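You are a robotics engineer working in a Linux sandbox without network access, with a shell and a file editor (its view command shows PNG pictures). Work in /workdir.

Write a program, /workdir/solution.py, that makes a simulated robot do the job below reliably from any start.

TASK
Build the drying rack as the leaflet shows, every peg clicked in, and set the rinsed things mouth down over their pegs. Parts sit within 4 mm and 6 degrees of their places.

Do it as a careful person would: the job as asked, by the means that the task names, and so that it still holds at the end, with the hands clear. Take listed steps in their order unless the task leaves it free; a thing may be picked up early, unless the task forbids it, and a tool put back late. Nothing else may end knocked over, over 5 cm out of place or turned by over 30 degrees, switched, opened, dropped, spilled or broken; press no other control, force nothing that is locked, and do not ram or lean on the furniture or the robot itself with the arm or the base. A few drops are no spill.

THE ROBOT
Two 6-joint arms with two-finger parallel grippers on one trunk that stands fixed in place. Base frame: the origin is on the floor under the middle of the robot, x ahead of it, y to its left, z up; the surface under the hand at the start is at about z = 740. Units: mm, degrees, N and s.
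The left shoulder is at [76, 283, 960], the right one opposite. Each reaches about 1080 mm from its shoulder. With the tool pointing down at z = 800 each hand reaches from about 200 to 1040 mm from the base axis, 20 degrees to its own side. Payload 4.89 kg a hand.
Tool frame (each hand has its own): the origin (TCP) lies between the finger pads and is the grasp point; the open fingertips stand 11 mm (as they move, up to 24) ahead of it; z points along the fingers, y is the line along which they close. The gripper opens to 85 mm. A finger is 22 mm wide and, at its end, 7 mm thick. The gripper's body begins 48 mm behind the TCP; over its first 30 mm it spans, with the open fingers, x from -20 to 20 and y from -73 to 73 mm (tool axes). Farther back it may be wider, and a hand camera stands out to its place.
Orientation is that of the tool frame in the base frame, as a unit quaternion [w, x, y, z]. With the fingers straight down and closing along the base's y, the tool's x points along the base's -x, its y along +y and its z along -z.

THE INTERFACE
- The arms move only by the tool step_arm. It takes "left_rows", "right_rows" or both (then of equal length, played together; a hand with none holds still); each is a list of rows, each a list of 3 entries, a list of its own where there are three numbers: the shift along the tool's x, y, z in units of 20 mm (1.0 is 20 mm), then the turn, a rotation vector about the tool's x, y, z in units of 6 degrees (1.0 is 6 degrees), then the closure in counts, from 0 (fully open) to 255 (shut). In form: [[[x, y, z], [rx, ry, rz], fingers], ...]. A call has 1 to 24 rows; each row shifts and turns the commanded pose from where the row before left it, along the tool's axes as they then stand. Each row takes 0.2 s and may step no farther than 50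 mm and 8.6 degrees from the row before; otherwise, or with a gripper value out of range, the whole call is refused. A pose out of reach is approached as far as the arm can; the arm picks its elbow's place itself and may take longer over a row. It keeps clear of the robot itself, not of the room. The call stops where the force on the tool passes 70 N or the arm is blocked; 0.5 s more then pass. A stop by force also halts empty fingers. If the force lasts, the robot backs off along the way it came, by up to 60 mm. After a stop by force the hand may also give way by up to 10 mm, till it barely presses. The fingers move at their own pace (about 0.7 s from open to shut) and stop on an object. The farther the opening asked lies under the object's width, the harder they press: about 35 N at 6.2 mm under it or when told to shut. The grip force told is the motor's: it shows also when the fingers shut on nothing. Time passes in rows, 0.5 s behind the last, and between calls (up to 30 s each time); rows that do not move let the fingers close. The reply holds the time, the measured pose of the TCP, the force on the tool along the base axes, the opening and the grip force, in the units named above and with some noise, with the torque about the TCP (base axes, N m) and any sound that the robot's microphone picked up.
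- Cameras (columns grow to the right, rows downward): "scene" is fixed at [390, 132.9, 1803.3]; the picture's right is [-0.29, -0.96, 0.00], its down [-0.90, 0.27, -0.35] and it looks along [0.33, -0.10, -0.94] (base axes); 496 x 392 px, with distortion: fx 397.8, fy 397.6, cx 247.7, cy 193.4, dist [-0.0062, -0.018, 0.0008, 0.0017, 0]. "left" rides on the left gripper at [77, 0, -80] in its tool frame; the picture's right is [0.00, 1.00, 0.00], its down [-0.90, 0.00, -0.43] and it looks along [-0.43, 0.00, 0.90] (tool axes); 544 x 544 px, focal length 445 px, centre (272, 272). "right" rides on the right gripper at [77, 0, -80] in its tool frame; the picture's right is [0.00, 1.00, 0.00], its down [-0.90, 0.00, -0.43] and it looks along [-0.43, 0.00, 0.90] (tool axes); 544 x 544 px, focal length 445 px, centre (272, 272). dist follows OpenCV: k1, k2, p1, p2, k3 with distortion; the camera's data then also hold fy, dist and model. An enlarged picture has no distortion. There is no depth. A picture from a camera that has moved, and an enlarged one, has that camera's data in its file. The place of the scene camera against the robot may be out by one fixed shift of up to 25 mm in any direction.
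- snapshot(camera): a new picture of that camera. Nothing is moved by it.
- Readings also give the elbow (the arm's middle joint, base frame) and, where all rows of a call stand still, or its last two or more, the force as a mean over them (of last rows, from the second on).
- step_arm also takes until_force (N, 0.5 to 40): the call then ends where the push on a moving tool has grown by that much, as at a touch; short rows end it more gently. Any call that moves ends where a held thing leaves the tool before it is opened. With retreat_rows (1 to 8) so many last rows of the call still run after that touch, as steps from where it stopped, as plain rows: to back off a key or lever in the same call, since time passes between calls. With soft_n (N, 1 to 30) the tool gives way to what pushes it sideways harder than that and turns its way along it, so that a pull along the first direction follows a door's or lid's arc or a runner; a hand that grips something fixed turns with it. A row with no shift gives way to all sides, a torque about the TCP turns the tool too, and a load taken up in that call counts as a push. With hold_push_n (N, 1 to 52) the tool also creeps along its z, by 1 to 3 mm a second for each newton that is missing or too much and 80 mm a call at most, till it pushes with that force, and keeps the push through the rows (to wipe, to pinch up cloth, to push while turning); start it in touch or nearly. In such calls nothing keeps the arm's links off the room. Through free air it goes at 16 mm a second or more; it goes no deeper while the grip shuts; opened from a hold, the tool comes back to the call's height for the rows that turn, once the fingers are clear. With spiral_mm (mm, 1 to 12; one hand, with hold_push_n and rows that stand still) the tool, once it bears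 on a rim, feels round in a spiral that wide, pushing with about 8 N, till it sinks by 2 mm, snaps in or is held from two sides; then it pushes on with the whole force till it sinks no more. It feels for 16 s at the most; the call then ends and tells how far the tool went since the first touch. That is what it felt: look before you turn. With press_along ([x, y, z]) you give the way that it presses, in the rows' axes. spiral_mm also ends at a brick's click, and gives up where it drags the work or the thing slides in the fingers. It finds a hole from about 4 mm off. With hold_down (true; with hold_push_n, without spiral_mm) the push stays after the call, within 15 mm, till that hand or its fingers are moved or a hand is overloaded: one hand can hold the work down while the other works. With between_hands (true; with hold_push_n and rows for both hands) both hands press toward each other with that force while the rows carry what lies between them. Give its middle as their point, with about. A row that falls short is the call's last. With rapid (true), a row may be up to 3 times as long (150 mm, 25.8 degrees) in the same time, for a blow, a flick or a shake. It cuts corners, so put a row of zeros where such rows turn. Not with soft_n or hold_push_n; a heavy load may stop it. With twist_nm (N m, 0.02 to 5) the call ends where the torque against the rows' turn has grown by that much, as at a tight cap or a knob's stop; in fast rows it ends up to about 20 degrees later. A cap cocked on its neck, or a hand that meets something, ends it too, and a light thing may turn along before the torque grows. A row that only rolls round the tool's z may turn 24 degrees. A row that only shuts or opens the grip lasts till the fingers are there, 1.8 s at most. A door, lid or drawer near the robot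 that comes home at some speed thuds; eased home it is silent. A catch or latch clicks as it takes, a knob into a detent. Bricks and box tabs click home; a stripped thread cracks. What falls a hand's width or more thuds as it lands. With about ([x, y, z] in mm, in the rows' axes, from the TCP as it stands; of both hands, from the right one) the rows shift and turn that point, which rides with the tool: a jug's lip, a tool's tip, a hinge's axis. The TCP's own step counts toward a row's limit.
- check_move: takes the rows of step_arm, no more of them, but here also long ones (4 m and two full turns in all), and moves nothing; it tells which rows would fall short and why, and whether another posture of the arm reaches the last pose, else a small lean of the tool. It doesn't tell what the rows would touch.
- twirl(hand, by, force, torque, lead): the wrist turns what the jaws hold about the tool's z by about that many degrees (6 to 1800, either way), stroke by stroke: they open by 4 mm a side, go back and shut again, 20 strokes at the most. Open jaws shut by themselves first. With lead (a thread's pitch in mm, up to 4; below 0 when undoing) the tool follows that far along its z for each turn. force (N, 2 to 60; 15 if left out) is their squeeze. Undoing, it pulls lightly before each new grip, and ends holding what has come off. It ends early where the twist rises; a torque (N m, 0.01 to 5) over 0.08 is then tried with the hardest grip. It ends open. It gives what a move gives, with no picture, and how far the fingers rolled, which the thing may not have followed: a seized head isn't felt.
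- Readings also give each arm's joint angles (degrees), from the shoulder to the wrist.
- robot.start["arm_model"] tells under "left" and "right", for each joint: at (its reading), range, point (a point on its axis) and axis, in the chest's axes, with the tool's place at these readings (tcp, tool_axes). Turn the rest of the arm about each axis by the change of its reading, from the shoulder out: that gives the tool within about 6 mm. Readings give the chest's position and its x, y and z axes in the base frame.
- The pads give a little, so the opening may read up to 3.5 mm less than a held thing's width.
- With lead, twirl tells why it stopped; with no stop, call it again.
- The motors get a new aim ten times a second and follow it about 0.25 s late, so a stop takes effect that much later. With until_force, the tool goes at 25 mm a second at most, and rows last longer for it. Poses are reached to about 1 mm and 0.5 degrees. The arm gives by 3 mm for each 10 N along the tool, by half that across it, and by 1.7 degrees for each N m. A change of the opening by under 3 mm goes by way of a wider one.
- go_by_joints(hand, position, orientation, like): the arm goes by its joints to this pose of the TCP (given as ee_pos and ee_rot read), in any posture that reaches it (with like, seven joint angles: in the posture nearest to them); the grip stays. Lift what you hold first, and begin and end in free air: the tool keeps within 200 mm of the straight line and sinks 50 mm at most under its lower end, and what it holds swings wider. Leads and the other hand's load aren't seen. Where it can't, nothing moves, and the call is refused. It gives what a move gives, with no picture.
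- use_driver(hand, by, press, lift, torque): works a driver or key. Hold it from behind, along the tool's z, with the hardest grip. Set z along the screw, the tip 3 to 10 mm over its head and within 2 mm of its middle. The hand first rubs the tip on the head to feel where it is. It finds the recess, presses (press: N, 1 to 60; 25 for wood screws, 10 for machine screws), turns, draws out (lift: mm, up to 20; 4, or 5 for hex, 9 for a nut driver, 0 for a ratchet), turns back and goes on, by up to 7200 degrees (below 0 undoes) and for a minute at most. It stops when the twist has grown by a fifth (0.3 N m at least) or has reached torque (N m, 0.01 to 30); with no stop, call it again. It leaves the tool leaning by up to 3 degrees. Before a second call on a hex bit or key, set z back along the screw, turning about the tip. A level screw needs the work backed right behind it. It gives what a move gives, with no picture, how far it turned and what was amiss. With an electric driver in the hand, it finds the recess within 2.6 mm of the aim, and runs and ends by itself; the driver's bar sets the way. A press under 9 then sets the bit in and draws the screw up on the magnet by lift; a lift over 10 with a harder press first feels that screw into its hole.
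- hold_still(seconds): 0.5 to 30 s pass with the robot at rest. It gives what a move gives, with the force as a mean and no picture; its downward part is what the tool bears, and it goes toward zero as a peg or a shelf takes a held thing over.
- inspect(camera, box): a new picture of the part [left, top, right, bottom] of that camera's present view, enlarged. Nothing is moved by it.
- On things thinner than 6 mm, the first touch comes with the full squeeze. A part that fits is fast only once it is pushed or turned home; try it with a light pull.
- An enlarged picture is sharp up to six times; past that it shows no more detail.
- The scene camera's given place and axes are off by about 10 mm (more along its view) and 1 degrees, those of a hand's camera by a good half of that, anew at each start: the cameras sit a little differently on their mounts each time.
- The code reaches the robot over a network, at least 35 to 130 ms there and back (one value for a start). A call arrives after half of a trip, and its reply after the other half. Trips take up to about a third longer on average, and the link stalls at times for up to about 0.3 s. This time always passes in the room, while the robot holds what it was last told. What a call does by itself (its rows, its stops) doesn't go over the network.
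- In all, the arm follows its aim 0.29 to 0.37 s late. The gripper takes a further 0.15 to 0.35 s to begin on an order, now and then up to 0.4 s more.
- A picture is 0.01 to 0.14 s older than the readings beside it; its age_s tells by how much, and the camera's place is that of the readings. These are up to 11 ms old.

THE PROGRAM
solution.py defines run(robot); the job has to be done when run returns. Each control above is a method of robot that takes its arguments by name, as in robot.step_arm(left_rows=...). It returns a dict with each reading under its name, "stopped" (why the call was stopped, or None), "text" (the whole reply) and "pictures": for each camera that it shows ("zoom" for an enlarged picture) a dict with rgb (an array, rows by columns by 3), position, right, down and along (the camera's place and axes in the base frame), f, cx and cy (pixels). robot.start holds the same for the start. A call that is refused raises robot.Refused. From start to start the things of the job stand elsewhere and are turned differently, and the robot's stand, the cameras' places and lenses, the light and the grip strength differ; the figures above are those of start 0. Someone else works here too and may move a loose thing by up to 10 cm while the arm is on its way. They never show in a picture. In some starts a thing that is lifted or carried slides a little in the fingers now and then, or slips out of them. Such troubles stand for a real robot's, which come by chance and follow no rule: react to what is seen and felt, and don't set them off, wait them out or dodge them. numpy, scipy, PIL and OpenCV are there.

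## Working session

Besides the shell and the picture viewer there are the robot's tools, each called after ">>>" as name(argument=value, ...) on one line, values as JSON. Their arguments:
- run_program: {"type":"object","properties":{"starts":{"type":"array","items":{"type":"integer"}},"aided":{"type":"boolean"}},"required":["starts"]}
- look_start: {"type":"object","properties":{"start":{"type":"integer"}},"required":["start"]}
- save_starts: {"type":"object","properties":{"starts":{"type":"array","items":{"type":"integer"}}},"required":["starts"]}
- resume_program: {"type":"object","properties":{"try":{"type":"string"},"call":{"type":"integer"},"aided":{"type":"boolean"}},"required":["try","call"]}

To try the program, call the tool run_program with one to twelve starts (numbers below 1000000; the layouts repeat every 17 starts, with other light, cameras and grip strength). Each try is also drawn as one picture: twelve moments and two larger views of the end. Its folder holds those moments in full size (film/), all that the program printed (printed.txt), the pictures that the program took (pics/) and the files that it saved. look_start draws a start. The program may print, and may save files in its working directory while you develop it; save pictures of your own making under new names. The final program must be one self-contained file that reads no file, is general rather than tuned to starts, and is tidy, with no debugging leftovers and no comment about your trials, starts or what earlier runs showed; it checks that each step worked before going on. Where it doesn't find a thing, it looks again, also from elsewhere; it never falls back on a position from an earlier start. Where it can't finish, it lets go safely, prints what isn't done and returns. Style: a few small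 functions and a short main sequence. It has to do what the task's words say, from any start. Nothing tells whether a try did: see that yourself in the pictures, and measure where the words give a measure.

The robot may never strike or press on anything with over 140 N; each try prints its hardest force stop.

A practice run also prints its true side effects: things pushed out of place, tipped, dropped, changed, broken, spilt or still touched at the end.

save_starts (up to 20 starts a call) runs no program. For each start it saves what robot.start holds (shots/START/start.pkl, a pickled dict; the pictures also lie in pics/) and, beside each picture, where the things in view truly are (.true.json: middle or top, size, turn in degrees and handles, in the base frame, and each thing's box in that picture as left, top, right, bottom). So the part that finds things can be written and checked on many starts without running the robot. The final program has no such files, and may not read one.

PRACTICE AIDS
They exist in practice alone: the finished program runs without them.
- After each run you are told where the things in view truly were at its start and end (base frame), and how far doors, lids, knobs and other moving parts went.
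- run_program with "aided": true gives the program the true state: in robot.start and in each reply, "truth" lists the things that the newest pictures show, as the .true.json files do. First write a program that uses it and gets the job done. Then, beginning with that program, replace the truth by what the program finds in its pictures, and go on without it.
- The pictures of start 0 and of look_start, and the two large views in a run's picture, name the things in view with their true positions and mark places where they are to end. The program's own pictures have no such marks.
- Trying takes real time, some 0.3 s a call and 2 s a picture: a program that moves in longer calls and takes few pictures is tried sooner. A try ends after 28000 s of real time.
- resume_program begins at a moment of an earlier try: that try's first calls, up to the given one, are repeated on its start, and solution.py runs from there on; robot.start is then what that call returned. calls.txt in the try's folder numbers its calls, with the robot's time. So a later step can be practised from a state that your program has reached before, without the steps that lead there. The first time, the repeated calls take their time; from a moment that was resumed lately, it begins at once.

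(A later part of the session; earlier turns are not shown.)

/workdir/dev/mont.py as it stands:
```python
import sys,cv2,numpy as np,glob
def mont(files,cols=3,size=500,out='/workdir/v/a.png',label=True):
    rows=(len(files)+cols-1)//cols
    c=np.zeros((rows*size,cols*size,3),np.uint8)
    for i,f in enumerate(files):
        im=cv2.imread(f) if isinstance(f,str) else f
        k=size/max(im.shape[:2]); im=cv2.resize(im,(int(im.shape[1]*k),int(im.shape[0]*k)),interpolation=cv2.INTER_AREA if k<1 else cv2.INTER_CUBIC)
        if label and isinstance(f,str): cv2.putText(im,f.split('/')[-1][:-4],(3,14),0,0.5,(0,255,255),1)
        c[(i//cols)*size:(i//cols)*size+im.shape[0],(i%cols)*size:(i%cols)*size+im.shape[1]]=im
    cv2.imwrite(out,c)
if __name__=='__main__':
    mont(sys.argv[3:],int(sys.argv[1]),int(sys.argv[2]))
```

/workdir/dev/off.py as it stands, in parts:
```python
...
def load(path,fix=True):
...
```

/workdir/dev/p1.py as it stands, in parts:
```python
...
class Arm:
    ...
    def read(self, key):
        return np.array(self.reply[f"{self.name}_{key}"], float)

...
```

```bash
cd /workdir && cat dev/p3.py
```

```text
# ---------------------------------------------------------------- room for the hands

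def block(x, y, z, step):
    """Points on the faces of a box in the tool's frame, and on its mirror image."""
    axes = [np.linspace(low, high, int((high - low) / step) + 2) for low, high in (x, y, z)]
    points = np.stack(np.meshgrid(*axes), axis=-1).reshape(-1, 3)
    points = points[np.any((points == points.min(axis=0)) | (points == points.max(axis=0)), axis=1)]
    return np.vstack([points, points * [1, -1, 1]])


@lru_cache
def hand(width, gap):
    """Points round the hand as it comes in along its z with this opening and closes to this width."""
    tip = tip_reach(width)
    return np.vstack([block((-11, 11), (width / 2, gap / 2 + 7.5), (tip - 19, tip + 0.8), 3),
                      block((-13.5, 13.5), (width / 2, gap / 2 + 22), (tip - 35, tip - 18), 5),
                      block((-20, 20), (0, gap / 2 + 36), (-45, tip - 34), 7),
                      block((-22, 22), (0, 75), (-130, -38), 10), block((-40, 40), (0, 44), (-150, -60), 12),
                      block((56, 98), (0, 21), (-170, -55), 12), block((-64, -38), (0, 20), (-170, -85), 12),
                      block((-48, 48), (0, 48), (-240, -150), 16)])


JOINT_BALL = np.vstack([circle(-z * Z, r, 25)[:, :3] for z, r in ((0, 62), (40, 55), (65, 25))])


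class Ground:
    """The heights of all that stands on the table, with each thing widened by a series of margins."""

    CORNER, SIZE, WIDENINGS = np.array([150, -850]), (1050, 1650), (0, 1, 1, 2, 4, 6)

    def __init__(self, skins):
        points, heights, self.maps = np.vstack(skins), np.full(self.SIZE, TABLE, np.float32), []
        np.maximum.at(heights, self.cells(points), points[:, 2])
        for radius in self.WIDENINGS:
            heights = cv2.dilate(heights, cv2.getStructuringElement(cv2.MORPH_ELLIPSE, (2 * radius + 1,) * 2))
            self.maps.append(heights)

    def cells(self, points):
        return tuple(np.clip(np.rint(points[:, :2] - self.CORNER).astype(int), 0, np.subtract(self.SIZE, 1)).T)

    def height(self, points):
        return self.maps[1][self.cells(points)]

    def room(self, points):
        """How many of the margins the points keep: 0 if they touch, 6 if they are well clear."""
        cells = self.cells(points)
        return next((i for i, heights in enumerate(self.maps) if np.any(heights[cells] > points[:, 2])), len(self.maps))

    def room_for(self, arm, poses, shape):
        """The least room for the hand and the wrist at these poses; 0 if one is out of reach."""
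        postures = [arm.posture(pose) for pose in poses]
        if min(margin for _, margin, _ in postures) < 0:
            return 0
        balls = [joint + JOINT_BALL for _, _, joints in postures for joint in joints]
        return self.room(np.vstack([place(pose, shape) for pose in poses] + balls))


# ---------------------------------------------------------------- grips

@dataclass(frozen=True, eq=False)
class Grip:
    """The tool's pose in a thing's frame, the thing's width there, and how far this grip falls behind the best."""
    pose: tuple
    width: float
    cost: float


def across(kind, width, slants, heights, bites):
    """Grips across the axis. The tool slants away from the head; its tips go `bite` past the axis at `height` over the foot."""
    for slant, (i, height), (j, bite) in product(slants, enumerate(heights), enumerate(bites)):
        rotation = turn(Y, slant) @ DOWN
        position = (height - kind.length / 2) * Z + rotation[:, 2] * (bite - tip_reach(width))
        yield Grip((position, rotation), width, abs(abs(slant) - abs(slants[0])) / 4 + i + 4 * j)


def endwise(kind):
    """Grips from end to end, if need be with the edge or the corner of the pads."""
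    rotation = turn(X, 90) @ DOWN
    for offset, bite in product((0, 4, -4, 7, -7), (4.5, 3, 2)):
        yield Grip((rotation @ (offset, 0, bite - tip_reach(kind.length)), rotation), kind.length, 18 + abs(offset) / 2 - bite)


SIDEWAYS, ASKEW = (90, -90), (90, -90, 75, -75, 105, -105, 60, -60, 120, -120)
SETTING = {TALL_PEG: [*across(TALL_PEG, 12.5, (0, 15, -15, 30, -30), [50], [11])],
           SHORT_PEG: [*across(SHORT_PEG, 12.5, (0, 15, -15), [23], [8.5])],
           FUNNEL: [*across(FUNNEL, 11.5, (0, 15, -15), [47], [10])],
           POT: [*across(POT, 32, [0], [27], [11])],
           CUP: [*across(CUP, 37, [0], [30], [11])],
           BOTTLE: [*across(BOTTLE, 33.5, (0, 15, -15), [69], [11])]}
PASSING = {TALL_PEG: [*across(TALL_PEG, 12.5, SIDEWAYS, [24.5], (7, 4.5))],
           SHORT_PEG: [*across(SHORT_PEG, 8, SIDEWAYS, [-4.7], (4.5, 3))],
           FUNNEL: [*across(FUNNEL, 51, SIDEWAYS, [-4], (12, 6))],
           POT: [*across(POT, 32, (180, 165, -165), [6], [11]), *across(POT, 32, SIDEWAYS, [1], [11])],
           CUP: [*across(CUP, 41, (180, 165, -165), [7], [11]), *across(CUP, 41, SIDEWAYS, [3], [12])],
           BOTTLE: [*across(BOTTLE, 33.5, (180, 165, -165), [30], [11]), *across(BOTTLE, 33.5, SIDEWAYS, [38], (12, 6))]}
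SHIFTING = {TALL_PEG: [*across(TALL_PEG, 12.5, ASKEW, (38, 28, 50), (5, 3)), *endwise(TALL_PEG)],
            SHORT_PEG: [*across(SHORT_PEG, 14, ASKEW, (22, 14, 28), (4.5, 2)), *endwise(SHORT_PEG)],
            FUNNEL: [*across(FUNNEL, 11.5, ASKEW, [48], (5, 3))],
            POT: [*across(POT, 32, ASKEW, [18], (10, 5)), *endwise(POT)],
            CUP: [*across(CUP, 39, ASKEW, [18], (10, 5)), *endwise(CUP)],
            BOTTLE: [*across(BOTTLE, 33.5, ASKEW, (50, 40, 66), (10, 5))]}


# ---------------------------------------------------------------- planning

HOVER, LIFT = 80, 125
ROOM_WORTH = (-np.inf, -55, -25, -8, 0, 5, 8)
SLACKS = ((18, 0), (10, 4), (5, 10))


@dataclass
class Stance:
    """A pose in which an arm grips or lets go, with the opening to use."""
    worth: float = -np.inf
    arm: Arm = None
    pose: tuple = None
    grip: Grip = None
    gap: float = None


def best(stances):
    return max(stances, key=lambda stance: stance.worth, default=Stance())


def stance_at(arm, ground, pose, grip):
    tilt = angle(pose[1][:, 2], -Z)
    if tilt > 55:
        return Stance()
    wrist, margin, _ = arm.posture(pose)
    margin = min(margin, arm.posture(backed(pose, HOVER))[1], arm.posture(shifted(pose, LIFT * Z))[1])
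    if margin < 3:
        return Stance()
    worth = 0.4 * min(margin, 25) - 0.25 * tilt - 0.02 * abs(wrist[3]) - 0.01 * max(0, -arm.side * pose[0][1]) - grip.cost
    return best(Stance(worth - cost + ROOM_WORTH[ground.room_for(arm, [pose], hand(grip.width, grip.width + slack))],
                       arm, pose, grip, grip.width + slack) for slack, cost in SLACKS)


def best_stance(arm, ground, pose, grips, step=10):
    """The best way for the arm to hold a round thing at this pose."""
    pose = pose[0], frame(pose[1][:, 2])
    return best(stance_at(arm, ground, chain(rolled(pose, roll), grip.pose), grip) for grip in grips for roll in range(0, 360, step))


def plan(arms, ground, thing, goal):
    """How to pick the thing up, and how to set it at its goal. The second is None if it must be shifted first."""
    routes = []
    for arm, other in (arms, arms[::-1]):
        setting = {grip: best_stance(arm, ground, goal, [grip]) for grip in SETTING[thing.kind]}
        routes += [(best_stance(arm, ground, thing.pose, [grip]), put, 0) for grip, put in setting.items()]
        routes += [(best_stance(other, ground, thing.pose, PASSING[thing.kind]), best(setting.values()), 12)]
    pick, put, cost = max(routes, key=lambda route: route[0].worth + route[1].worth - route[2])
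    if pick.worth < -15 or put.worth == -np.inf:
        grips = SETTING[thing.kind] + PASSING[thing.kind] + SHIFTING[thing.kind]
        shift = best(best_stance(arm, ground, thing.pose, grips, 5) for arm in arms)
        if shift.worth > pick.worth + 15 or put.worth == -np.inf:
            pick, put = shift, None
    if pick.worth == -np.inf:
        raise Trouble(f"there is no room to grip the {thing.kind.name}")
    return pick, put


def plan_meeting(giver, taker, ground, grip):
    """The thing's pose for the handover, and how far round it from the giver the taker grips."""
    giving = inverse(giver.held.pose)
    rolls = (90, 270) if giving[1][2, 2] > 0.7 else (0,) if giving[0][0] > 0 else (180,)
    options = []
    for x, y, z, bearing, tilt in product((460, 560, 660), (-120, 0, 120), (900, 1000), range(-60, 61, 20), (45, 65, 85)):
        axis = turn(Z, 90 * taker.side + bearing) @ turn(Y, tilt) @ Z
        for spin in range(0, 360, 45):
            pose = rolled((np.array([x, y, z], float), frame(axis)), spin)
            wrist, margin, joints = giver.posture(chain(pose, giving))
            for roll in rolls if margin > 8 else ():
                near, far = (taker.posture(backed(chain(rolled(pose, roll), grip.pose), back)) for back in (0, HOVER))
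                if distances(joints, near[2]).min() > 300:
                    worth = min(margin, near[1], far[1], 30) - 0.02 * (abs(wrist[3]) + abs(near[0][3])) - 0.05 * z
                    options.append((worth, pose, roll))
    for _, pose, roll in sorted(options, key=lambda option: -option[0]):
        grasps = {giver: chain(pose, giving), taker: chain(rolled(pose, roll), grip.pose)}
        if all(ground.room_for(arm, [shifted(backed(grasp, back), -25 * Z) for back in (0, HOVER)], hand(0, OPEN)) == 6
               for arm, grasp in grasps.items()):
            return pose, roll
    raise Trouble("there is no room to pass the thing from hand to hand")


def plan_views(arm, ground, target):
    """Two poses, well apart, from which the arm's camera sees the target close up."""
    options = []
    for distance, yaw, lean, swing in product((235, 290), range(-90, 91, 30), (0, -20, 20), (0, -20, 20)):
        pose = arm.viewpoint(target, distance, yaw, lean, swing)
        sight = place(pose, CAMERA[0]) - target
        ray = target + np.linspace(0.1, 1, 60)[:, None] * sight
        if place(pose, hand(0, OPEN))[:, 2].min() > TABLE + 108 and ground.room_for(arm, [shifted(pose, -10 * Z)], hand(0, OPEN)) == 6:
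            cost = distance / 10 + abs(yaw) / 15 + (abs(lean) + abs(swing)) / 8 + 8 * (6 - ground.room(ray))
            options.append((cost + max(0, 10 - arm.posture(pose)[1]), sight, pose))
    if len(options) < 2:
        raise Trouble("there is no room for a close look")
    pair = min(combinations(options, 2), key=lambda pair: pair[0][0] + pair[1][0] - min(angle(pair[0][1], pair[1][1]), 45))
    return sorted((pose for _, _, pose in pair), key=lambda pose: np.linalg.norm(pose[1] - arm.pose[1]))


def plan_way(arm, ground, goal):
    """Waypoints that take the hand up, over all that stands on the table, and down to the goal."""
    shape = np.vstack([hand(0, OPEN)[::2]] + ([arm.held.skin[::10]] if arm.held else []))
    ways = []
    for level, limit in ((120, 2000), (170, 2000), (120, 650), (240, 560)):
        up, down = (shifted(pose, max(0, TABLE + level - place(pose, shape)[:, 2].min()) * Z) for pose in (arm.pose, goal))
        way = [up] + [shifted(pose, (limit - pose[0][0]) * X) for pose in (up, down) if pose[0][0] > limit] + [down]
        poses = arm.path(way, 20)
        ways.append((ground.room_for(arm, [shifted(pose, -10 * Z) for pose in poses], shape), way))
    room, way = max(ways, key=lambda way: way[0])
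    if not room:
        raise Trouble("there is no free way for the arm")
    return way + [goal]


def plan_rest(arm, ground):
    """A pose in which the arm can leave what it holds on a free patch of the table."""
    kind = arm.held.kind
    spots = np.pad(grid((420, -300), (620, 300), 20), ((0, 0), (0, 1)))
    rings = np.vstack([circle(0 * Z, radius, 6)[:, :3] for radius in range(5, 110, 5)])
    free = [np.linalg.norm(rings[ground.height(spot + rings) > TABLE], axis=1).min(initial=110) for spot in spots]
    spot = spots[np.argmax(free - 0.03 * abs(spots[:, 1] - 100 * arm.side))]
    grip, stances = Grip(inverse(arm.held.pose), float(arm.read("finger_gap")) // 1, 0), []
    for tilt, bearing in product(kind.rests, range(0, 360, 45)):
        axis = turn(Z, bearing) @ turn(Y, tilt) @ Z
        stances.append(best_stance(arm, ground, (spot + (TABLE + 3 + kind.depth(axis)) * Z, frame(axis)), [grip]))
    if best(stances).worth == -np.inf:
        raise Trouble(f"there is no room to put the {kind.name} down")
    return best(stances)
```

```bash
cd /workdir && cat dev/p4.py
```

```text
# ---------------------------------------------------------------- the table as it is known

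JOBS = [*product([TALL_PEG], range(4)), *product([SHORT_PEG], range(4, 7)), *product([BOTTLE], range(4)), (CUP, 4), (FUNNEL, 5), (POT, 6)]
PEGS = (TALL_PEG, SHORT_PEG)
FOOT_OVER_DECK = {TALL_PEG: -8, SHORT_PEG: -8, BOTTLE: 4, CUP: 0, FUNNEL: 0, POT: 0}
WAY_IN = {TALL_PEG: 8, SHORT_PEG: 8, BOTTLE: 50, CUP: 24, FUNNEL: 24, POT: 24}


class Bench:
    """The arms, the fixtures with their poses, the loose things and the jobs (kind, hole) that are done."""

    def __init__(self, robot):
        self.arms = Arm(robot, "left"), Arm(robot, "right")
        self.deck, self.deck_home, self.fixtures, self.loose, self.done = None, None, {}, [], []

    def other(self, arm):
        return self.arms[arm is self.arms[0]]

    def nearest_arm(self, point):
        return self.arms[int(point[1] < -60)]

    def goal(self, job):
        kind, hole = job
        return chain(self.deck, (HOLES[hole] + (FOOT_OVER_DECK[kind] + kind.length / 2) * Z, np.eye(3)))

    def racked(self):
        return [Thing(job[0], self.goal(job)) for job in self.done]

    def ground(self, without=None):
        skins = [place(pose, shape.skin) for shape, pose in {**self.fixtures, DECK: self.deck}.items()]
        return Ground(skins + [thing.skin for thing in self.loose + self.racked() if thing is not without])

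    def travel(self, arm, goal):
        arm.go(*plan_way(arm, self.ground(), goal))

    def park(self, arm):
        goal = np.array([430, 540 * arm.side, 1050.0]), DOWN
        if np.linalg.norm(arm.pose[0] - goal[0]) > 10:
            arm.gap = arm.gap if arm.held else OPEN
            self.travel(arm, goal) if self.fixtures else arm.go((np.append(arm.pose[0][:2], 1050), arm.pose[1]), goal)

    def use(self, arm):
        """Makes way for this arm."""
        self.park(self.other(arm))
        return arm


def look_down(arm, x, y):
    """A picture from high up near this place, never from quite the same spot twice."""
    arm.gap = OPEN
    pose = np.array([x, y, 1060]) + RANDOM.uniform(-20, 20, 3) * [1, 1, 0], DOWN
    arm.go(pose, pose)
    return arm.look()


def survey(bench):
    """Looks the whole table over and notes where everything is."""
    views = []
    for arm, lanes in zip(bench.arms[::-1], ((-110, -270, -430, -590), (500, 330, 160, -10))):
        bench.park(bench.use(arm)) if arm.pose[0][2] < 1030 else bench.use(arm)
        views += [look_down(arm, x, y) for i, x in enumerate((400, 570, 740)) for y in lanes[::(-1) ** i]]
    bench.deck = locate(DECK, views, grid(bench.deck[0] - 120, bench.deck[0] + 120, 8), yaw_of(bench.deck) + np.arange(-40, 41, 4), DECK_TOP)
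    dark = dark_spots(views, grid((400, -600), (950, 600), 10))
    bar_tray = locate(BAR_TRAY, views, dark, range(0, 360, 5))
    bench.fixtures = {BAR_TRAY: bar_tray,
                      PLAIN_TRAY: locate(PLAIN_TRAY, views, dark[np.linalg.norm(dark - bar_tray[0][:2], axis=1) > 230], range(0, 180, 5)),
                      LEAFLET: locate(LEAFLET, views, grid((600, -500), (1050, 500), 12), range(-114, -65, 4))}
    area = grid((290, -700), (1060, 620), 4)
    across_leaflet, behind_leaflet, _ = place(inverse(bench.fixtures[LEAFLET]), np.pad(area, ((0, 0), (0, 1)))).T
    wanted = {kind: sum(job[0] is kind and job not in bench.done for job in JOBS) for kind in (*PEGS, FUNNEL, POT, BOTTLE, CUP)}
    bench.loose = inventory(views, area[(abs(across_leaflet) > 210) | (behind_leaflet < 0)], wanted, bench.racked())
    for thing in [thing for thing in bench.loose if not thing.kind.colour and (thing.axis[2] > -0.99 or thing.rated(views) < 0.33)]:
        with suppress(Trouble):
            examine(bench, thing)


def close_views(bench, arm, point):
    views = []
    for pose in plan_views(bench.use(arm), bench.ground(), point):
        arm.gap = OPEN
        bench.travel(arm, pose)
        views.append(arm.look(point, 60))
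    return views


def examine(bench, thing):
    """Measures a loose thing from close up and returns the pictures. A thing that is not there is struck off."""
    kind, point = thing.kind, thing.pose[0]
    views = close_views(bench, bench.nearest_arm(point), point)
    others = [other for other in bench.loose + bench.racked() if other is not thing]
    for found in find(kind, views, grid(point - 18, point + 18, 3), 1, kind.tilts, 3):
        if found.rated(views) > 0.5 and all(np.linalg.norm(found.pose[0] - other.pose[0]) > 10 for other in others if other.kind is kind):
            thing.pose = found.pose
            return views
    bench.loose.remove(thing)
    raise Trouble(f"the {kind.name} is not where it was seen")


# ---------------------------------------------------------------- the deck into the drip tray

CALIBRATION_VIEWS = ((250, -70, 30, 25, 70, -30), (300, -70, -15, 0, -70, -30), (250, -35, -15, -25, -70, 70),
                     (300, 35, -15, 25, -70, 70), (250, 70, -15, 25, 70, 70), (300, 70, 30, -25, 0, 70))


def sight_deck(arm):
    for x, y in ((540, 280), (540, 60), (420, 420), (700, 420), (700, 200), (420, -100), (640, -100)):
        if deck := spot_deck(look_down(arm, x, y)):
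            return deck
    raise Trouble("the deck does not show")


def walk_round_deck(arm, point):
    """Calibrates the arm's camera on the deck at this point, and returns the deck's pose."""
    views, arm.gap = [], OPEN
    for setting in CALIBRATION_VIEWS:
        pose = arm.viewpoint(point, *setting)
        if arm.posture(pose)[1] > 0 and not arm.move(pose, pose):
            views.append(arm.look())
    arm.go(shifted(arm.pose, (1040 - arm.pose[0][2]) * Z))
    return calibrate(arm, views)


def sight_drip_tray(arm):
    """The drip tray's pose, measured from straight above, or None if it does not show whole."""
    for x, y in ((540, -20), (420, -160), (640, -160), (440, 150)):
        found = spot_drip_tray(look_down(arm, x, y))
        for _ in range(2):
            if found and not arm.move(*[arm.viewpoint(found[0][0], 375, lean=20)] * 2):
                above, found = found[0][0], spot_drip_tray(arm.look())
                if found and found[1] and gap_xy(above, found[0][0]) < 20:
                    return found[0]
    return None


def carry_deck(arm, deck, goal):
    """Takes the deck by its fin and lowers it at the goal till it touches."""
    grip = max((rolled((FIN + 6 * Z, DOWN), roll) for roll in (0, 180)),
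               key=lambda grip: min(arm.posture(chain(pose, grip))[1] - 0.01 * abs(arm.posture(chain(pose, grip))[0][3]) for pose in (deck, goal)))
    grasp, seat, ends = chain(deck, grip), chain(goal, grip), ((-120, 0, 30), (120, 0, 30))
    arm.go(*[shifted(grasp, 170 * Z)] * 2)
    seen = spot_deck(arm.look(), deck[0][2])
    if not seen or gap_xy(seen[0], deck[0]) > 5:
        raise Trouble("the deck has been moved")
    arm.gap = 35
    arm.go(backed(grasp, 50))
    arm.go(backed(grasp, 8), until_force=10)
    arm.creep(grasp, ends, 0.7, until_force=6)
    close(arm, 8)
    arm.go(shifted(grasp, 20 * Z), stride=8)
    arm.go(shifted(grasp, LIFT * Z), shifted(seat, LIFT * Z), shifted(seat, 30 * Z), stride=25)
    arm.creep(shifted(seat, 19 * Z), ends, 0.7, until_force=4)
    arm.creep(shifted(seat, 12 * Z), ends, 0.7, until_force=4)
    arm.creep(shifted(seat, -4 * Z), ends, 0.7, until_force=5)
    let_go(arm, 35)


def seat_deck(bench):
    left, right = bench.arms
    deck = walk_round_deck(bench.use(left), sight_deck(left)[0])
    bench.deck_home = bench.deck_home or deck
    tray = sight_drip_tray(left)
    if not tray:
        if gap_xy(deck[0], bench.deck_home[0]) > 30:
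            carry_deck(left, deck, bench.deck_home)
        raise Trouble("the drip tray does not show whole")
    goal = rolled(shifted(tray, (DECK_TOP - TABLE) * Z), 0 if tray[1][:, 1] @ (X + Y) > 0 else 180)
    carry_deck(left, deck, goal)
    deck = walk_round_deck(bench.use(right), goal[0])
    if abs(deck[0][2] - DECK_TOP) > 1.4 or angle(deck[1][:, 2], Z) > 0.9 or gap_xy(deck[0], goal[0]) > 6:
        raise Trouble("the deck does not sit in the tray")
    bench.deck = np.append(deck[0][:2], DECK_TOP), aligned(deck[1], Z)


def follow_deck(bench, view):
    """Keeps the deck's pose up to date: the rack may creep as parts go in."""
    if len(match_slots(view, bench.deck)[0]) < 3:
        raise Trouble("the rack is not where it was")
    bench.deck = refine(DECK, [view], bench.deck, np.array([1, 1, 0, 0, 0, 0.4]), (0.9, 0.45, 0.25))


# ---------------------------------------------------------------- handling things

def close(arm, width):
    if abs(arm.fingers(0) - width) > 4.5:
        raise Trouble("the fingers did not close on the thing")


def let_go(arm, gap):
    arm.fingers(gap)
    arm.held = None
    arm.go(backed(arm.pose, 12), stride=6)
    arm.go(backed(arm.pose, HOVER - 12), stride=25)


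def take(arm, thing, grip):
    """Closes in from the hover on a thing whose pose has the roll of this grip."""
    grasp = chain(thing.pose, grip.pose)
    arm.go(backed(grasp, 8), until_force=8)
    arm.creep(grasp, until_force=5)
    arm.held = Thing(thing.kind, (place(inverse(arm.pose), thing.pose[0]) * [1, 0, 1], grip.pose[1].T))
    close(arm, grip.width)


def pick(bench, thing, stance, views):
    """Takes a last look at the thing from just above it, and grips it."""
    arm = bench.use(stance.arm)
    arm.gap = stance.gap
    bench.travel(arm, backed(stance.pose, HOVER))
    view = arm.look(thing.pose[0], 50)
    seen = measure(thing.kind, views + [view], chain(stance.pose, inverse(stance.grip.pose)))
    bench.loose.remove(thing)
    if seen.rated([view, view]) < 0.3:
        raise Trouble(f"the {thing.kind.name} has been moved")
    take(arm, seen, stance.grip)
    return arm


def check_hold(arm, *watchers):
    """Sees that the thing is still in the hand, and measures where it has slid to."""
    kind, pose = arm.held.kind, chain(arm.pose, arm.held.pose)
    views = [watcher.look(pose[0], 50) for watcher in (arm, *watchers)]
    views *= 3 - len(views)
    fits = [Thing(kind, refine(kind, views, shifted(pose, -slide * Z), np.array([1.5, 0.1, 2, 0.1, 3, 0]))) for slide in (0, 6)]
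    seen = max(fits, key=lambda fit: fit.rated(views))
    if arm.read("finger_gap") < 4 or seen.rated(views) < 0.2:
        raise Trouble(f"the {kind.name} is not in the hand as it should be")
    if watchers or seen.rated(views) > 1.3 * Thing(kind, pose).rated(views):
        arm.held.pose = chain(inverse(arm.pose), seen.pose)


def hand_over(bench, giver, taker, grip):
    meeting, roll = plan_meeting(giver, taker, bench.ground(), grip)
    bench.travel(giver, chain(meeting, inverse(giver.held.pose)))
    taker.gap = grip.width + 20
    bench.travel(taker, backed(chain(rolled(meeting, roll), grip.pose), HOVER))
    check_hold(giver, taker)
    take(taker, Thing(giver.held.kind, rolled(chain(giver.pose, giver.held.pose), roll)), grip)
    let_go(giver, giver.read("finger_gap") + 20)
    check_hold(taker, giver)
    bench.park(giver)


def put_down(bench, arm):
    """Leaves what the arm holds on a free patch of the table."""
    stance = plan_rest(arm, bench.ground())
    bench.travel(bench.use(arm), shifted(stance.pose, 25 * Z))
    arm.creep(shifted(stance.pose, -6 * Z), until_force=2.5)
    bench.loose.append(Thing(arm.held.kind, chain(arm.pose, arm.held.pose)))
    let_go(arm, stance.gap)


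def press_peg(arm, seat):
    """Pushes the held peg down till it clicks, feeling round for the hole if it stands on the deck."""
    down = (-Z @ arm.pose[1]).tolist()
    for options in ({"hold_push_n": 16}, {"hold_push_n": 22, "spiral_mm": 3}, {"hold_push_n": 32}):
        arm.stay(10, press_along=down, **options)
        if "snap" in arm.reply["text"]:
            return
    if arm.pose[0][2] > seat[0][2] + 6:
        raise Trouble("the peg does not find its hole")


def lower_onto_peg(arm, seat, foot):
    if arm.creep(shifted(seat, -2 * Z), [foot], 1, until_force=3) and arm.pose[0][2] > seat[0][2] + 12:
        arm.stay(5, hold_push_n=5, spiral_mm=5, press_along=(-Z @ arm.pose[1]).tolist())
    if arm.pose[0][2] > seat[0][2] + 12:
        raise Trouble(f"the {arm.held.kind.name} does not go over its peg")


def set_on_rack(bench, arm, job, stance):
    kind = job[0]
    on_deck = chain(inverse(bench.deck), chain(stance.pose, inverse(stance.grip.pose)))
    bench.travel(arm, shifted(stance.pose, LIFT * Z))
    follow_deck(bench, arm.look())
    check_hold(arm)
    seat, foot = chain(chain(bench.deck, on_deck), inverse(arm.held.pose)), place(arm.held.pose, -kind.length / 2 * Z)
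    arm.go(shifted(seat, (WAY_IN[kind] + 12) * Z), stride=25)
    arm.creep(shifted(seat, (WAY_IN[kind] + 3) * Z), [foot], 0.4, until_force=4)
    press_peg(arm, seat) if kind in PEGS else lower_onto_peg(arm, seat, foot)
    let_go(arm, stance.gap)


def verify(bench, arm, job):
    """Looks whether the thing of a job sits in its place."""
    goal = bench.goal(job)
    views = close_views(bench, arm, goal[0])
    seen = measure(job[0], views, goal)
    if seen.rated(views) < 0.3 or np.linalg.norm(seen.pose[0] - goal[0]) > 3 or angle(seen.axis, Z) > 5:
        bench.done.remove(job)
        raise Trouble(f"the {job[0].name} does not sit in its place")


def install(bench, job):
    """Fetches a thing of the job's kind, turns it foot down and sets it in its place."""
    kind, goal = job[0], bench.goal(job)
    for _ in range(3):
        things = [thing for thing in bench.loose if thing.kind is kind]
        if not things:
            raise Trouble(f"no loose {kind.name} shows")
        thing = max(things, key=lambda thing: abs(thing.axis[2]) + (gap_xy(thing.pose[0], goal[0]) < 20) - thing.pose[0][0] / 1e4)
        views = examine(bench, thing)
        taking, setting = plan(bench.arms, bench.ground(without=thing), thing, goal)
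        arm = pick(bench, thing, taking, views)
        if kind in PEGS and gap_xy(thing.pose[0], goal[0]) < 3 and thing.bottom < DECK_TOP - 2:
            press_peg(arm, arm.pose)
            let_go(arm, taking.gap)
            break
        arm.go(shifted(arm.pose, 30 * Z), stride=10)
        if setting:
            if setting.arm is not arm:
                hand_over(bench, arm, setting.arm, setting.grip)
            set_on_rack(bench, arm := setting.arm, job, setting)
            break
        put_down(bench, arm)
    else:
        raise Trouble(f"the {kind.name} cannot be gripped so that it can be set")
    bench.done.append(job)
    verify(bench, arm, job)


def free_hands(bench):
    """Puts down what is still held, and takes both hands out of the way."""
    for arm in bench.arms:
        firm = arm.held and arm.gap == 0 and arm.read("finger_gap") > 4
        if not firm or bench.other(arm).held:
            with suppress(Trouble):
                let_go(arm, min(OPEN, arm.read("finger_gap") + 14)) if arm.gap < OPEN else None
    for arm in bench.arms:
        if arm.held:
            put_down(bench, arm)
    for arm in bench.arms:
        bench.park(arm)


def persist(bench, step, *arguments, tries=4):
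    """Does a step. After a trouble it frees the hands, looks at the table anew and tries again."""
    for left in reversed(range(tries)):
        try:
            if left < tries - 1:
                free_hands(bench)
                if step is install:
                    survey(bench)
            return step(bench, *arguments)
        except Trouble as trouble:
            print(f"Trouble: {trouble}.")
            if not left:
                raise


def run(robot):
    bench = Bench(robot)
    try:
        persist(bench, seat_deck)
        persist(bench, survey)
        for job in JOBS:
            persist(bench, install, job)
    except (Trouble, robot.Refused) as trouble:
        missing = ["deck"] * (not bench.deck) + [job[0].name for job in JOBS if job not in bench.done]
        print(f"Gave up: {trouble}. Not done: {', '.join(missing)}.")
    with suppress(Trouble, robot.Refused):
        free_hands(bench)
```

```bash
cd /workdir && cat dev/off.py && cat dev/c1.py && cat /tmp/e.py; ls runs | tail -50; ls /tmp/*.pkl; ls runs/$(ls runs | tail -1)
```

```text
"offline helpers"
import sys,json,pickle,glob,os,types,cv2,numpy as np
sys.path.insert(0,'/workdir/dev')
from mont import mont
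np.set_printoptions(precision=2,suppress=True,linewidth=170)
def source():
    return ''.join(open(f).read() for f in sorted(glob.glob('/workdir/dev/p[0-9].py')))
exec(compile(source(),'sol','exec'))
class FakeRobot:
    def __init__(s,start): s.start=start
def start_views(s):
    d=pickle.load(open(f'/workdir/shots/{s}/start.pkl','rb')); r=FakeRobot(d)
    arms={h:Arm(r,h) for h in('left','right')}
    return arms,{h:View(d['pictures'][h],arms[h]) for h in arms}
def truth0(s):
    T={}
    for c in ['scene','left','right']:
        for t in json.load(open(f'/workdir/shots/{s}/pics/000_{c}.true.json'))['things']: T[(t['name'],tuple(t['centre']))]=t
    return list(T.values())
def yaw(R): return np.degrees(np.arctan2(R[1,0],R[0,0]))
class FakeArm:
    def __init__(s,v,base):
        s.name=v['hand']; s.lens=v['lens']; s.balance=v['balance']; s.reply=v['reply']
    read=Arm.read; pose=Arm.pose
def load(path,fix=True):
    "views of a collection run; with fix, each with its hand's final lens"
    d=pickle.load(open(path+'/data.pkl','rb')); out=[]
    last={}
    for v in d['views']: last[v['hand']]=(v['lens'],v['balance'])
    LENS=pickle.load(open('/workdir/dev/lens.pkl','rb')); n=int(path.split('start')[1])
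    for h in last:
        if (n,h) in LENS and os.path.basename(path)[:3] in('011','012','013'): last[h]=(LENS[n,h],last[h][1])
    for v in d['views']:
        a=FakeArm(v,None)
        if fix: a.lens,a.balance=last[v['hand']]
        w=View(v['pic'],a); w.tag=v['tag']; w.truth=v['truth']; w.hand=v['hand']; w.raw=v['pic']['rgb']; out.append(w)
    return d['start'],out
def bgr(v): return np.ascontiguousarray(np.clip(v.rgb,0,255).astype(np.uint8)[...,::-1])
RUNS={int(p.split('start')[1]):p for p in sorted(glob.glob('/workdir/runs/01[123]_*'))}
RUNS[24]='/workdir/runs/012_start24'
def all_truth(V,st=None):
    "latest truth of the survey and close views"
    T={}
    for v in V:
        if v.tag in('survey','calR') or isinstance(v.tag,tuple):
            for t in v.truth or []: T[(t['name'],)+tuple(np.round(np.array(t['centre'][:2])/8))]=t
    out=[]
    for t in T.values():
        if not any(o['name']==t['name'] and gap_xy(o['centre'],t['centre'])<6 for o in out): out.append(t)
    return out
KN={'tall peg':TALL_PEG,'short peg':SHORT_PEG,'yellow funnel':FUNNEL,'lens pot':POT,'measuring cup':CUP,'rinsed bottle':BOTTLE}
def things_truth(s,V):
    T=[]
    for t in all_truth(V)+truth0(s)+truth0(s%17):
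        if t['name'] in KN and not any(o['name']==t['name'] and gap_xy(o['centre'],t['centre'])<6 for o in T): T.append(t)
    return T
def draw(v,shape,pose,im=None,k=1,col=(0,0,255)):
    im=bgr(v) if im is None else im
    eye=(v.pose[0]-pose[0])@pose[1]
    o,sp=shape.outline(eye[None]); o=o[0].T; o=o[abs(o[:,3:6]).sum(1)>0]
    for q in v.pixels(place((pose[0],pose[1]@np.reshape(sp,(3,3))),o[:,:3])): cv2.circle(im,tuple(((q+.5)*k*8-4).round().astype(int).clip(-9999,99999).tolist()),10,col,-1,cv2.LINE_AA,3)
    return im
def crop(v,shape,pose,h=45,n=380,gamma=.7):
    k=3 if v.f<600 else 1
    im=cv2.resize((255*(bgr(v)/255.)**gamma).astype(np.uint8),None,fx=k,fy=k,interpolation=cv2.INTER_CUBIC); draw(v,shape,pose,im,k)
    u=v.pixels(pose[0])*k; h=h*v.scale(pose[0])*k
    return cv2.warpAffine(im,np.array([[2*h/n,0,u[0]-h],[0,2*h/n,u[1]-h]]),(n,n),flags=cv2.WARP_INVERSE_MAP|cv2.INTER_LINEAR)
def seeing(views,p): return [v for v in views if np.all(abs(v.pixels(np.array(p))-272)<262)]
def fixtures_truth(s,V):
    T=all_truth(V)+truth0(s)+truth0(s%17)+truth0(s%17+17)
    for v in V: T+=v.truth or []
    out={}
    for t in T:
        if t['name'] not in KN and 'size' in t: out.setdefault(t['name'],t)
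    return out
def rect(v,P,z,hx,hy,r=.4,g=.6):
    u,w=np.meshgrid(np.arange(-hx,hx,r),np.arange(hy,-hy,-r))
    q=v.pixels(place(P,np.dstack([u,w,0*u+z-P[0][2]]))).astype(np.float32)
    im=cv2.remap((255*(bgr(v)/255.)**g).astype(np.uint8),q[...,0],q[...,1],cv2.INTER_CUBIC)
    for a in range(-150,151,10):
        cv2.line(im,(int((a+hx)/r),0),(int((a+hx)/r),20 if a%50==0 else 8),(0,0,255)); cv2.line(im,(0,int((hy-a)/r)),(20 if a%50==0 else 8,int((hy-a)/r)),(0,0,255))
    return im
def bench_of(s):
    b=Bench(FakeRobot(pickle.load(open(f'/workdir/shots/{s}/start.pkl','rb'))))
    b.deck,fx,th=pickle.load(open(f'/tmp/bench{s}.pkl','rb')); b.fixtures=dict(zip((BAR_TRAY,PLAIN_TRAY,LEAFLET),fx)); b.loose=[Thing(KN[n],p) for n,p in th]
    return b
import pickle
SAVE=[]
_V=View.__init__
def _init(self,picture,arm):
    _V(self,picture,arm); SAVE.append(dict(tag=TAG[0],pic=picture,hand=arm.name,reply={k:v for k,v in arm.reply.items() if k not in('pictures','truth')},lens=arm.lens,balance=arm.balance,truth=TRUTH(arm)))
View.__init__=_init
TAG=['start']
LAST={}
def TRUTH(arm): return arm.reply.get('truth')
def calib(arm,deck):
    views=[]
    for d,yaw,lean,swing in ((300,0,25,0),(290,55,0,0),(270,0,-8,22),(290,-55,0,0),(270,0,12,-25)):
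        s=arm.side
        pose=viewpoint(deck,d,yaw*s+np.degrees(np.arctan2(deck[1]-arm.base[1],deck[0]-arm.base[0])),lean,swing*s)
        arm.move(pose); views.append(arm.look())
    deck=calibrate(arm,views); print(arm.name,arm.lens.round(2),arm.balance.round(2),deck[0].round(1),np.degrees(np.arctan2(deck[1][1,0],deck[1][0,0])).round(1),angle(deck[1][:,2],Z).round(1))
    return deck
def run(robot):
  try:
    L,R=Arm(robot,'left'),Arm(robot,'right'); T=robot.start['truth']
    tray=[t for t in T if t['name']=='drip tray'][0]; 
    deck=spot_deck(View(robot.start['pictures']['left'],L))
    R.move((np.array([480,-520,1050.]),DOWN))
    if not deck:
        L.move((np.array([560,260,1080.]),DOWN)); deck=spot_deck(L.look())
    TAG[0]='calL'; deck=calib(L,deck[0])
    TAG[0]='tray'; c=np.array(tray['centre']); ty=tray['yaw']
    for dy in (70,-40):
        L.move((np.array([c[0]-60,c[1]+dy,1040]),DOWN)); L.look()
    dyaw=np.degrees(np.arctan2(deck[1][1,0],deck[1][0,0]))
    f=place(deck,FIN)+6*Z
    goal=(np.array([c[0],c[1],DECK_TOP]),turn(Z,ty))
    best=max((0,180),key=lambda k:min(L.posture((f,turn(Z,dyaw+k)@DOWN))[1],60)+min(L.posture((goal[0],turn(Z,ty+k)@DOWN))[1],60))
    g=(f,turn(Z,dyaw+best)@DOWN); L.grip=counts(35)
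    L.move(shifted(g,90*Z)); L.move(g,stride=20); print(L.fingers(0))
    L.move(shifted(g,110*Z),stride=25)
    TAG[0]='deckheld'; L.look()
    g2=(place(goal,FIN)+6*Z,turn(Z,ty+best)@DOWN)
    print(L.move(shifted(g2,110*Z),shifted(g2,25*Z),stride=30)); L.look()
    print(L.move(shifted(g2,-4*Z),stride=3,until_force=5),L.pose[0]); L.fingers(35)
    L.move(shifted(g2,120*Z)); L.grip=0
    play({L:L.path((np.array([480,420,1050.]),DOWN)),R:R.path((np.array([480,-350,1050.]),DOWN))})
    TAG[0]='calR'; calib(R,goal[0]); 
    TAG[0]='survey'
    for (x,yl,yr) in ((480,420,-80),(480,200,-300),(480,-20,-520),(740,-20,-520),(740,200,-300),(740,420,-80)):
        print(play({L:L.path((np.array([x,yl,1050.]),DOWN)),R:R.path((np.array([x,yr,1050.]),DOWN))}),end=' ')
        L.look(); R.look()
    play({L:L.path((np.array([500,420,1050.]),DOWN)),R:R.path((np.array([500,-400,1050.]),DOWN))})
    b=[t for t in T if t['name']=='rinsed bottle']; b.sort(key=lambda t:-t['tilt'])
    for arm,ts in ((R,[t for t in T if t['name']=='measuring cup']+b[:1]),(L,[t for t in T if 'peg' in t['name'][-3:] and t['tilt']>20])):
        for t in ts:
            P=np.array(t['centre']); TAG[0]=('close',t)
            arm.move((np.array([min(arm.aim[0][0],700),P[1],1000]),DOWN))
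            for dy in (65,-65):
                arm.move((np.array([min(P[0]-40,900),P[1]+dy,960]),DOWN)); arm.look(P,65)
        arm.move((np.array([min(arm.aim[0][0],700),arm.aim[0][1],1000]),DOWN),(np.array([500,450*arm.side,1050.]),DOWN))
  finally:
    pickle.dump(dict(start={k:v for k,v in robot.start.items() if k!='pictures'},views=SAVE),open('data.pkl','wb'))
exec(open('/workdir/dev/off.py').read())
import time
cv2.setNumThreads(1)
area=grid((300,-700),(1060,620),4)
for s in map(int,sys.argv[1:]):
    fn=f'/tmp/bench{s}.pkl'
    st,V=load(RUNS[s]); b=Bench(FakeRobot(st))
    if not os.path.exists(fn):
        S=[v for v in V if v.tag=='survey']; F=fixtures_truth(s,V); t=F['drip tray']
        deck=(np.array(t['centre'][:2]+[760.]),turn(Z,t['yaw'])); dark=dark_spots(S,grid((400,-600),(950,600),10)); bar=locate(BAR_TRAY,S,dark,range(0,360,5))
        fx=[bar,locate(PLAIN_TRAY,S,dark[np.linalg.norm(dark-bar[0][:2],axis=1)>230],range(0,180,5)),locate(LEAFLET,S,grid((600,-500),(1050,500),12),range(-114,-65,4))]
        th=[]; C=[v for v in V if isinstance(v.tag,tuple)]
        for t in things_truth(s,V):
            k=KN[t['name']]; c=np.array(t['centre'])
            if t['tilt']<20: th.append((t['name'],(c,frame(Z if k.rests[0]==0 else -Z))))
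            else:
                vs=[v for v in C if v.tag[1]['name']==t['name'] and gap_xy(v.tag[1]['centre'],c)<8] or S
                f=find(k,vs,grid(c-6,c+6,3),1,k.tilts,3)[0]; th.append((t['name'],(c,f.pose[1])))
        pickle.dump((deck,fx,th),open(fn,'wb'))
    b.deck,fx,th=pickle.load(open(fn,'rb')); b.fixtures=dict(zip((BAR_TRAY,PLAIN_TRAY,LEAFLET),fx)); b.loose=[Thing(KN[n],p) for n,p in th]
    out=f'{s}: '; t0=time.time()
    for job in JOBS:
        c=[t for t in b.loose if t.kind is job[0]]
        if c:
            thing=max(c,key=lambda t:abs(t.axis[2])-t.pose[0][0]/1e4); g=b.ground(thing)
            try:
                plan_views(b.nearest_arm(thing.pose[0]),g,thing.pose[0])
                a,p=plan(b.arms,g,thing,b.goal(job))
                out+=f"{job[0].name[0]}{a.arm.name[0].upper()}{a.worth:.0f}"+(f"{p.arm.name[0].upper()}{p.worth:.0f}" if p else f"SHIFT(w{a.grip.width} t{angle(a.pose[1][:,2],-Z):.0f})")+' '
            except Trouble as e: out+=f'[{e} {thing.pose[0]}] '
            b.loose.remove(thing)
        b.done.append(job)
    print(out,f'{time.time()-t0:.0f}s',flush=True)
002_start1
003_start0
004_start4
005_start1
005_start11
005_start13
005_start14
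005_start16
005_start4
005_start6
005_start9
006_start0
007_start0
008_start0
009_start0
011_start26
011_start27
012_start17
012_start18
012_start19
012_start20
012_start21
012_start22
012_start23
012_start24
013_start20
013_start22
013_start24
013_start25
013_start28
013_start29
013_start30
013_start31
013_start32
013_start33
014_start26
015_start26
016_start20
016_start26
/tmp/bench17.pkl
/tmp/bench18.pkl
/tmp/bench19.pkl
/tmp/bench20.pkl
/tmp/bench21.pkl
/tmp/bench22.pkl
/tmp/bench23.pkl
/tmp/bench25.pkl
/tmp/bench26.pkl
/tmp/bench27.pkl
/tmp/bench28.pkl
/tmp/bench29.pkl
/tmp/bench30.pkl
/tmp/bench31.pkl
/tmp/bench32.pkl
/tmp/bench33.pkl
calls.txt
film
film.png
pics
printed.txt
solution.py
```

```bash
cd /workdir && python3 -c "
import json
d=json.load(open('shots/0/pics/000_scene.true.json')) if False else None
import glob
f=sorted(glob.glob('shots/0/**/*.json',recursive=True)); print(f)
for g in f:
    if 'true' in g and 'scene' in g: print(open(g).read()[:3000])
"
```

```text
['shots/0/pics/000_left.json', 'shots/0/pics/000_left.true.json', 'shots/0/pics/000_right.json', 'shots/0/pics/000_right.true.json', 'shots/0/pics/000_scene.json', 'shots/0/pics/000_scene.true.json']
{"time_s": 0.0, "things": [{"name": "drip tray", "centre": [665.0, -38.0, 748.0], "size": [256.0, 156.0, 16.0], "yaw": -90.0, "tilt": 0, "foot_top_z": [740.0, 756.0], "box": [234, 177, 341, 254]}, {"name": "peg deck", "centre": [615.0, 349.0, 765.0], "size": [246.0, 146.0, 38.0], "yaw": -58.0, "tilt": 1, "foot_top_z": [744.0, 786.0], "box": [107, 220, 204, 328]}, {"name": "rinsed bottle", "centre": [445.0, -407.0, 780.0], "size": [34.0, 34.0, 80.0], "yaw": -134.0, "tilt": 0, "foot_top_z": [740.0, 819.0], "box": [439, 246, 463, 260]}, {"name": "rinsed bottle", "centre": [878.0, -382.0, 780.0], "size":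 [34.0, 34.0, 80.0], "yaw": -49.0, "tilt": 0, "foot_top_z": [740.0, 819.0], "box": [368, 102, 384, 124]}, {"name": "rinsed bottle", "centre": [483.0, -270.0, 780.0], "size": [34.0, 34.0, 80.0], "yaw": 140.0, "tilt": 0, "foot_top_z": [740.0, 819.0], "box": [385, 244, 405, 261]}, {"name": "rinsed bottle", "centre": [798.0, -321.0, 784.0], "size": [34.0, 34.0, 80.0], "yaw": 43.0, "tilt": 0, "foot_top_z": [744.0, 823.0], "box": [359, 131, 375, 152]}, {"name": "measuring cup", "centre": [495.0, 12.0, 761.0], "size": [41.0, 41.0, 42.0], "yaw": -170.0, "tilt": 0, "foot_top_z": [740.0, 782.0], "box": [282, 270, 298, 287]}, {"name": "yellow funnel", "centre": [696.0, -399.0, 772.0], "size": [51.0, 51.0, 56.0], "yaw": 33.0, "tilt": 0, "foot_top_z": [744.0, 800.0], "box": [394, 160, 413, 179]}, {"name": "lens pot", "centre": [694.0, -283.0, 762.0], "size": [32.0, 32.0, 36.0], "yaw": -43.0, "tilt": 0, "foot_top_z": [744.0, 780.0], "box": [360, 172, 375, 187]}, {"name": "tall peg", "centre": [841.0, 439.0, 771.0], "size": [22.0, 22.0, 62.0], "yaw": 168.0, "tilt": 0, "foot_top_z": [740.0, 802.0], "box": [96, 195, 108, 207]}, {"name": "tall peg", "centre": [684.0, 143.0, 775.0], "size": [22.0, 22.0, 62.0], "yaw": -65.0, "tilt": 0, "foot_top_z": [744.0, 806.0], "box": [216, 219, 225, 230]}, {"name": "tall peg", "centre": [646.0, 116.0, 771.0], "size": [22.0, 22.0, 62.0], "yaw": -172.0, "tilt": 0, "foot_top_z": [740.0, 802.0], "box": [230, 230, 239, 241]}, {"name": "tall peg", "centre": [773.0, -146.0, 771.0], "size": [22.0, 22.0, 62.0], "yaw": 44.0, "tilt": 0, "foot_top_z": [740.0, 802.0], "box": [307, 160, 315, 174]}, {"name": "short peg", "centre": [850.0, 300.0, 756.0], "size": [15.0, 15.0, 32.0], "yaw": -59.0, "tilt": 0, "foot_top_z": [740.0, 772.0], "box": [148, 183, 155, 190]}, {"name":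 "short peg", "centre": [890.0, 357.0, 756.0], "size": [15.0, 15.0, 32.0], "yaw": 41.0, "tilt": 0, "foot_top_z": [740.0, 772.0], "box": [126, 175, 133, 183]}, {"name": "short peg", "centre": [817.0, 381.0, 768.0], "size": [15.0, 15.0, 32.0], "yaw": 80.0, "tilt": 0, "foot_top_z": [752.0, 784.0], "box": [120, 200, 127, 207]}]}
```

```bash
cd /workdir && ls runs/013_start31/pics | head -20; head -12 runs/013_start31/calls.txt; cat runs/013_start31/pics/$(ls runs/013_start31/pics | grep json | tail -1); du -sh runs; df -h /workdir | tail -1; ls runs/013_start31; tail -5 runs/016_start26/printed.txt | cut -c1-1500
```

```text
000_left.json
000_left.png
000_right.json
000_right.png
000_scene.json
000_scene.png
003_left.json
003_left.png
006_left.json
006_left.png
008_left.json
008_left.png
011_left.json
011_left.png
013_left.json
013_left.png
016_left.json
016_left.png
018_left.json
018_left.png
1 1.8 s step_arm
2 4.9 s step_arm
3 5.0 s snapshot
4 7.2 s step_arm
5 7.3 s snapshot
6 10.3 s step_arm
7 10.3 s snapshot
8 13.3 s step_arm
9 13.4 s snapshot
10 17.1 s step_arm
11 17.2 s snapshot
12 20.5 s step_arm
{"position": [735.4, 26.2, 1039.9], "right": [-0.0012, 1.0, 0.003], "down": [0.9033, -0.0003, 0.4292], "along": [0.4292, 0.0032, -0.9033], "f": 1294.4, "cx": 0.0, "cy": 343.3, "age_s": 0.02}845M	runs
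/dev/vda        252G  2.3G   79G   3% /
calls.txt
data.pkl
film
film.png
pics
printed.txt
solution.py
5 mean [-0.4 -0.5  0.8  0.   0.   1.1] std [0.4 0.4 0.3 0.  0.  0. ] x: [ 0.4 -0.6 -0.8 -0.8 -0.7  0.1 -0.1 -0.8]
30 mean [-0.   0.4 -0.1  0.  -0.3  1.1] std [1.2 1.6 1.4 0.  0.5 0. ] x: [-1.4 -2.2  0.2  0.7 -0.9  1.4  1.5  0.4]
30f mean [ 0.1 -2.   0.9  0.   0.   1.1] std [0.9 1.8 0.7 0.  0.  0. ] x: [ 1.7 -0.3 -0.2  1.   0.6  0.1 -0.2 -1.7]
200 mean [ 0.1 -0.3  0.6 -0.3 -0.1  1.1] std [1.5 1.9 1.5 0.8 0.4 0. ] x: [ 1.7  0.6  0.  -1.6 -0.8  1.1  2.4 -2.3]
zero mean [-2.3  0.8  1.6  0.   0.   1.1] std [0. 0. 0. 0. 0. 0.] x: [-2.3 -2.3 -2.3]
```

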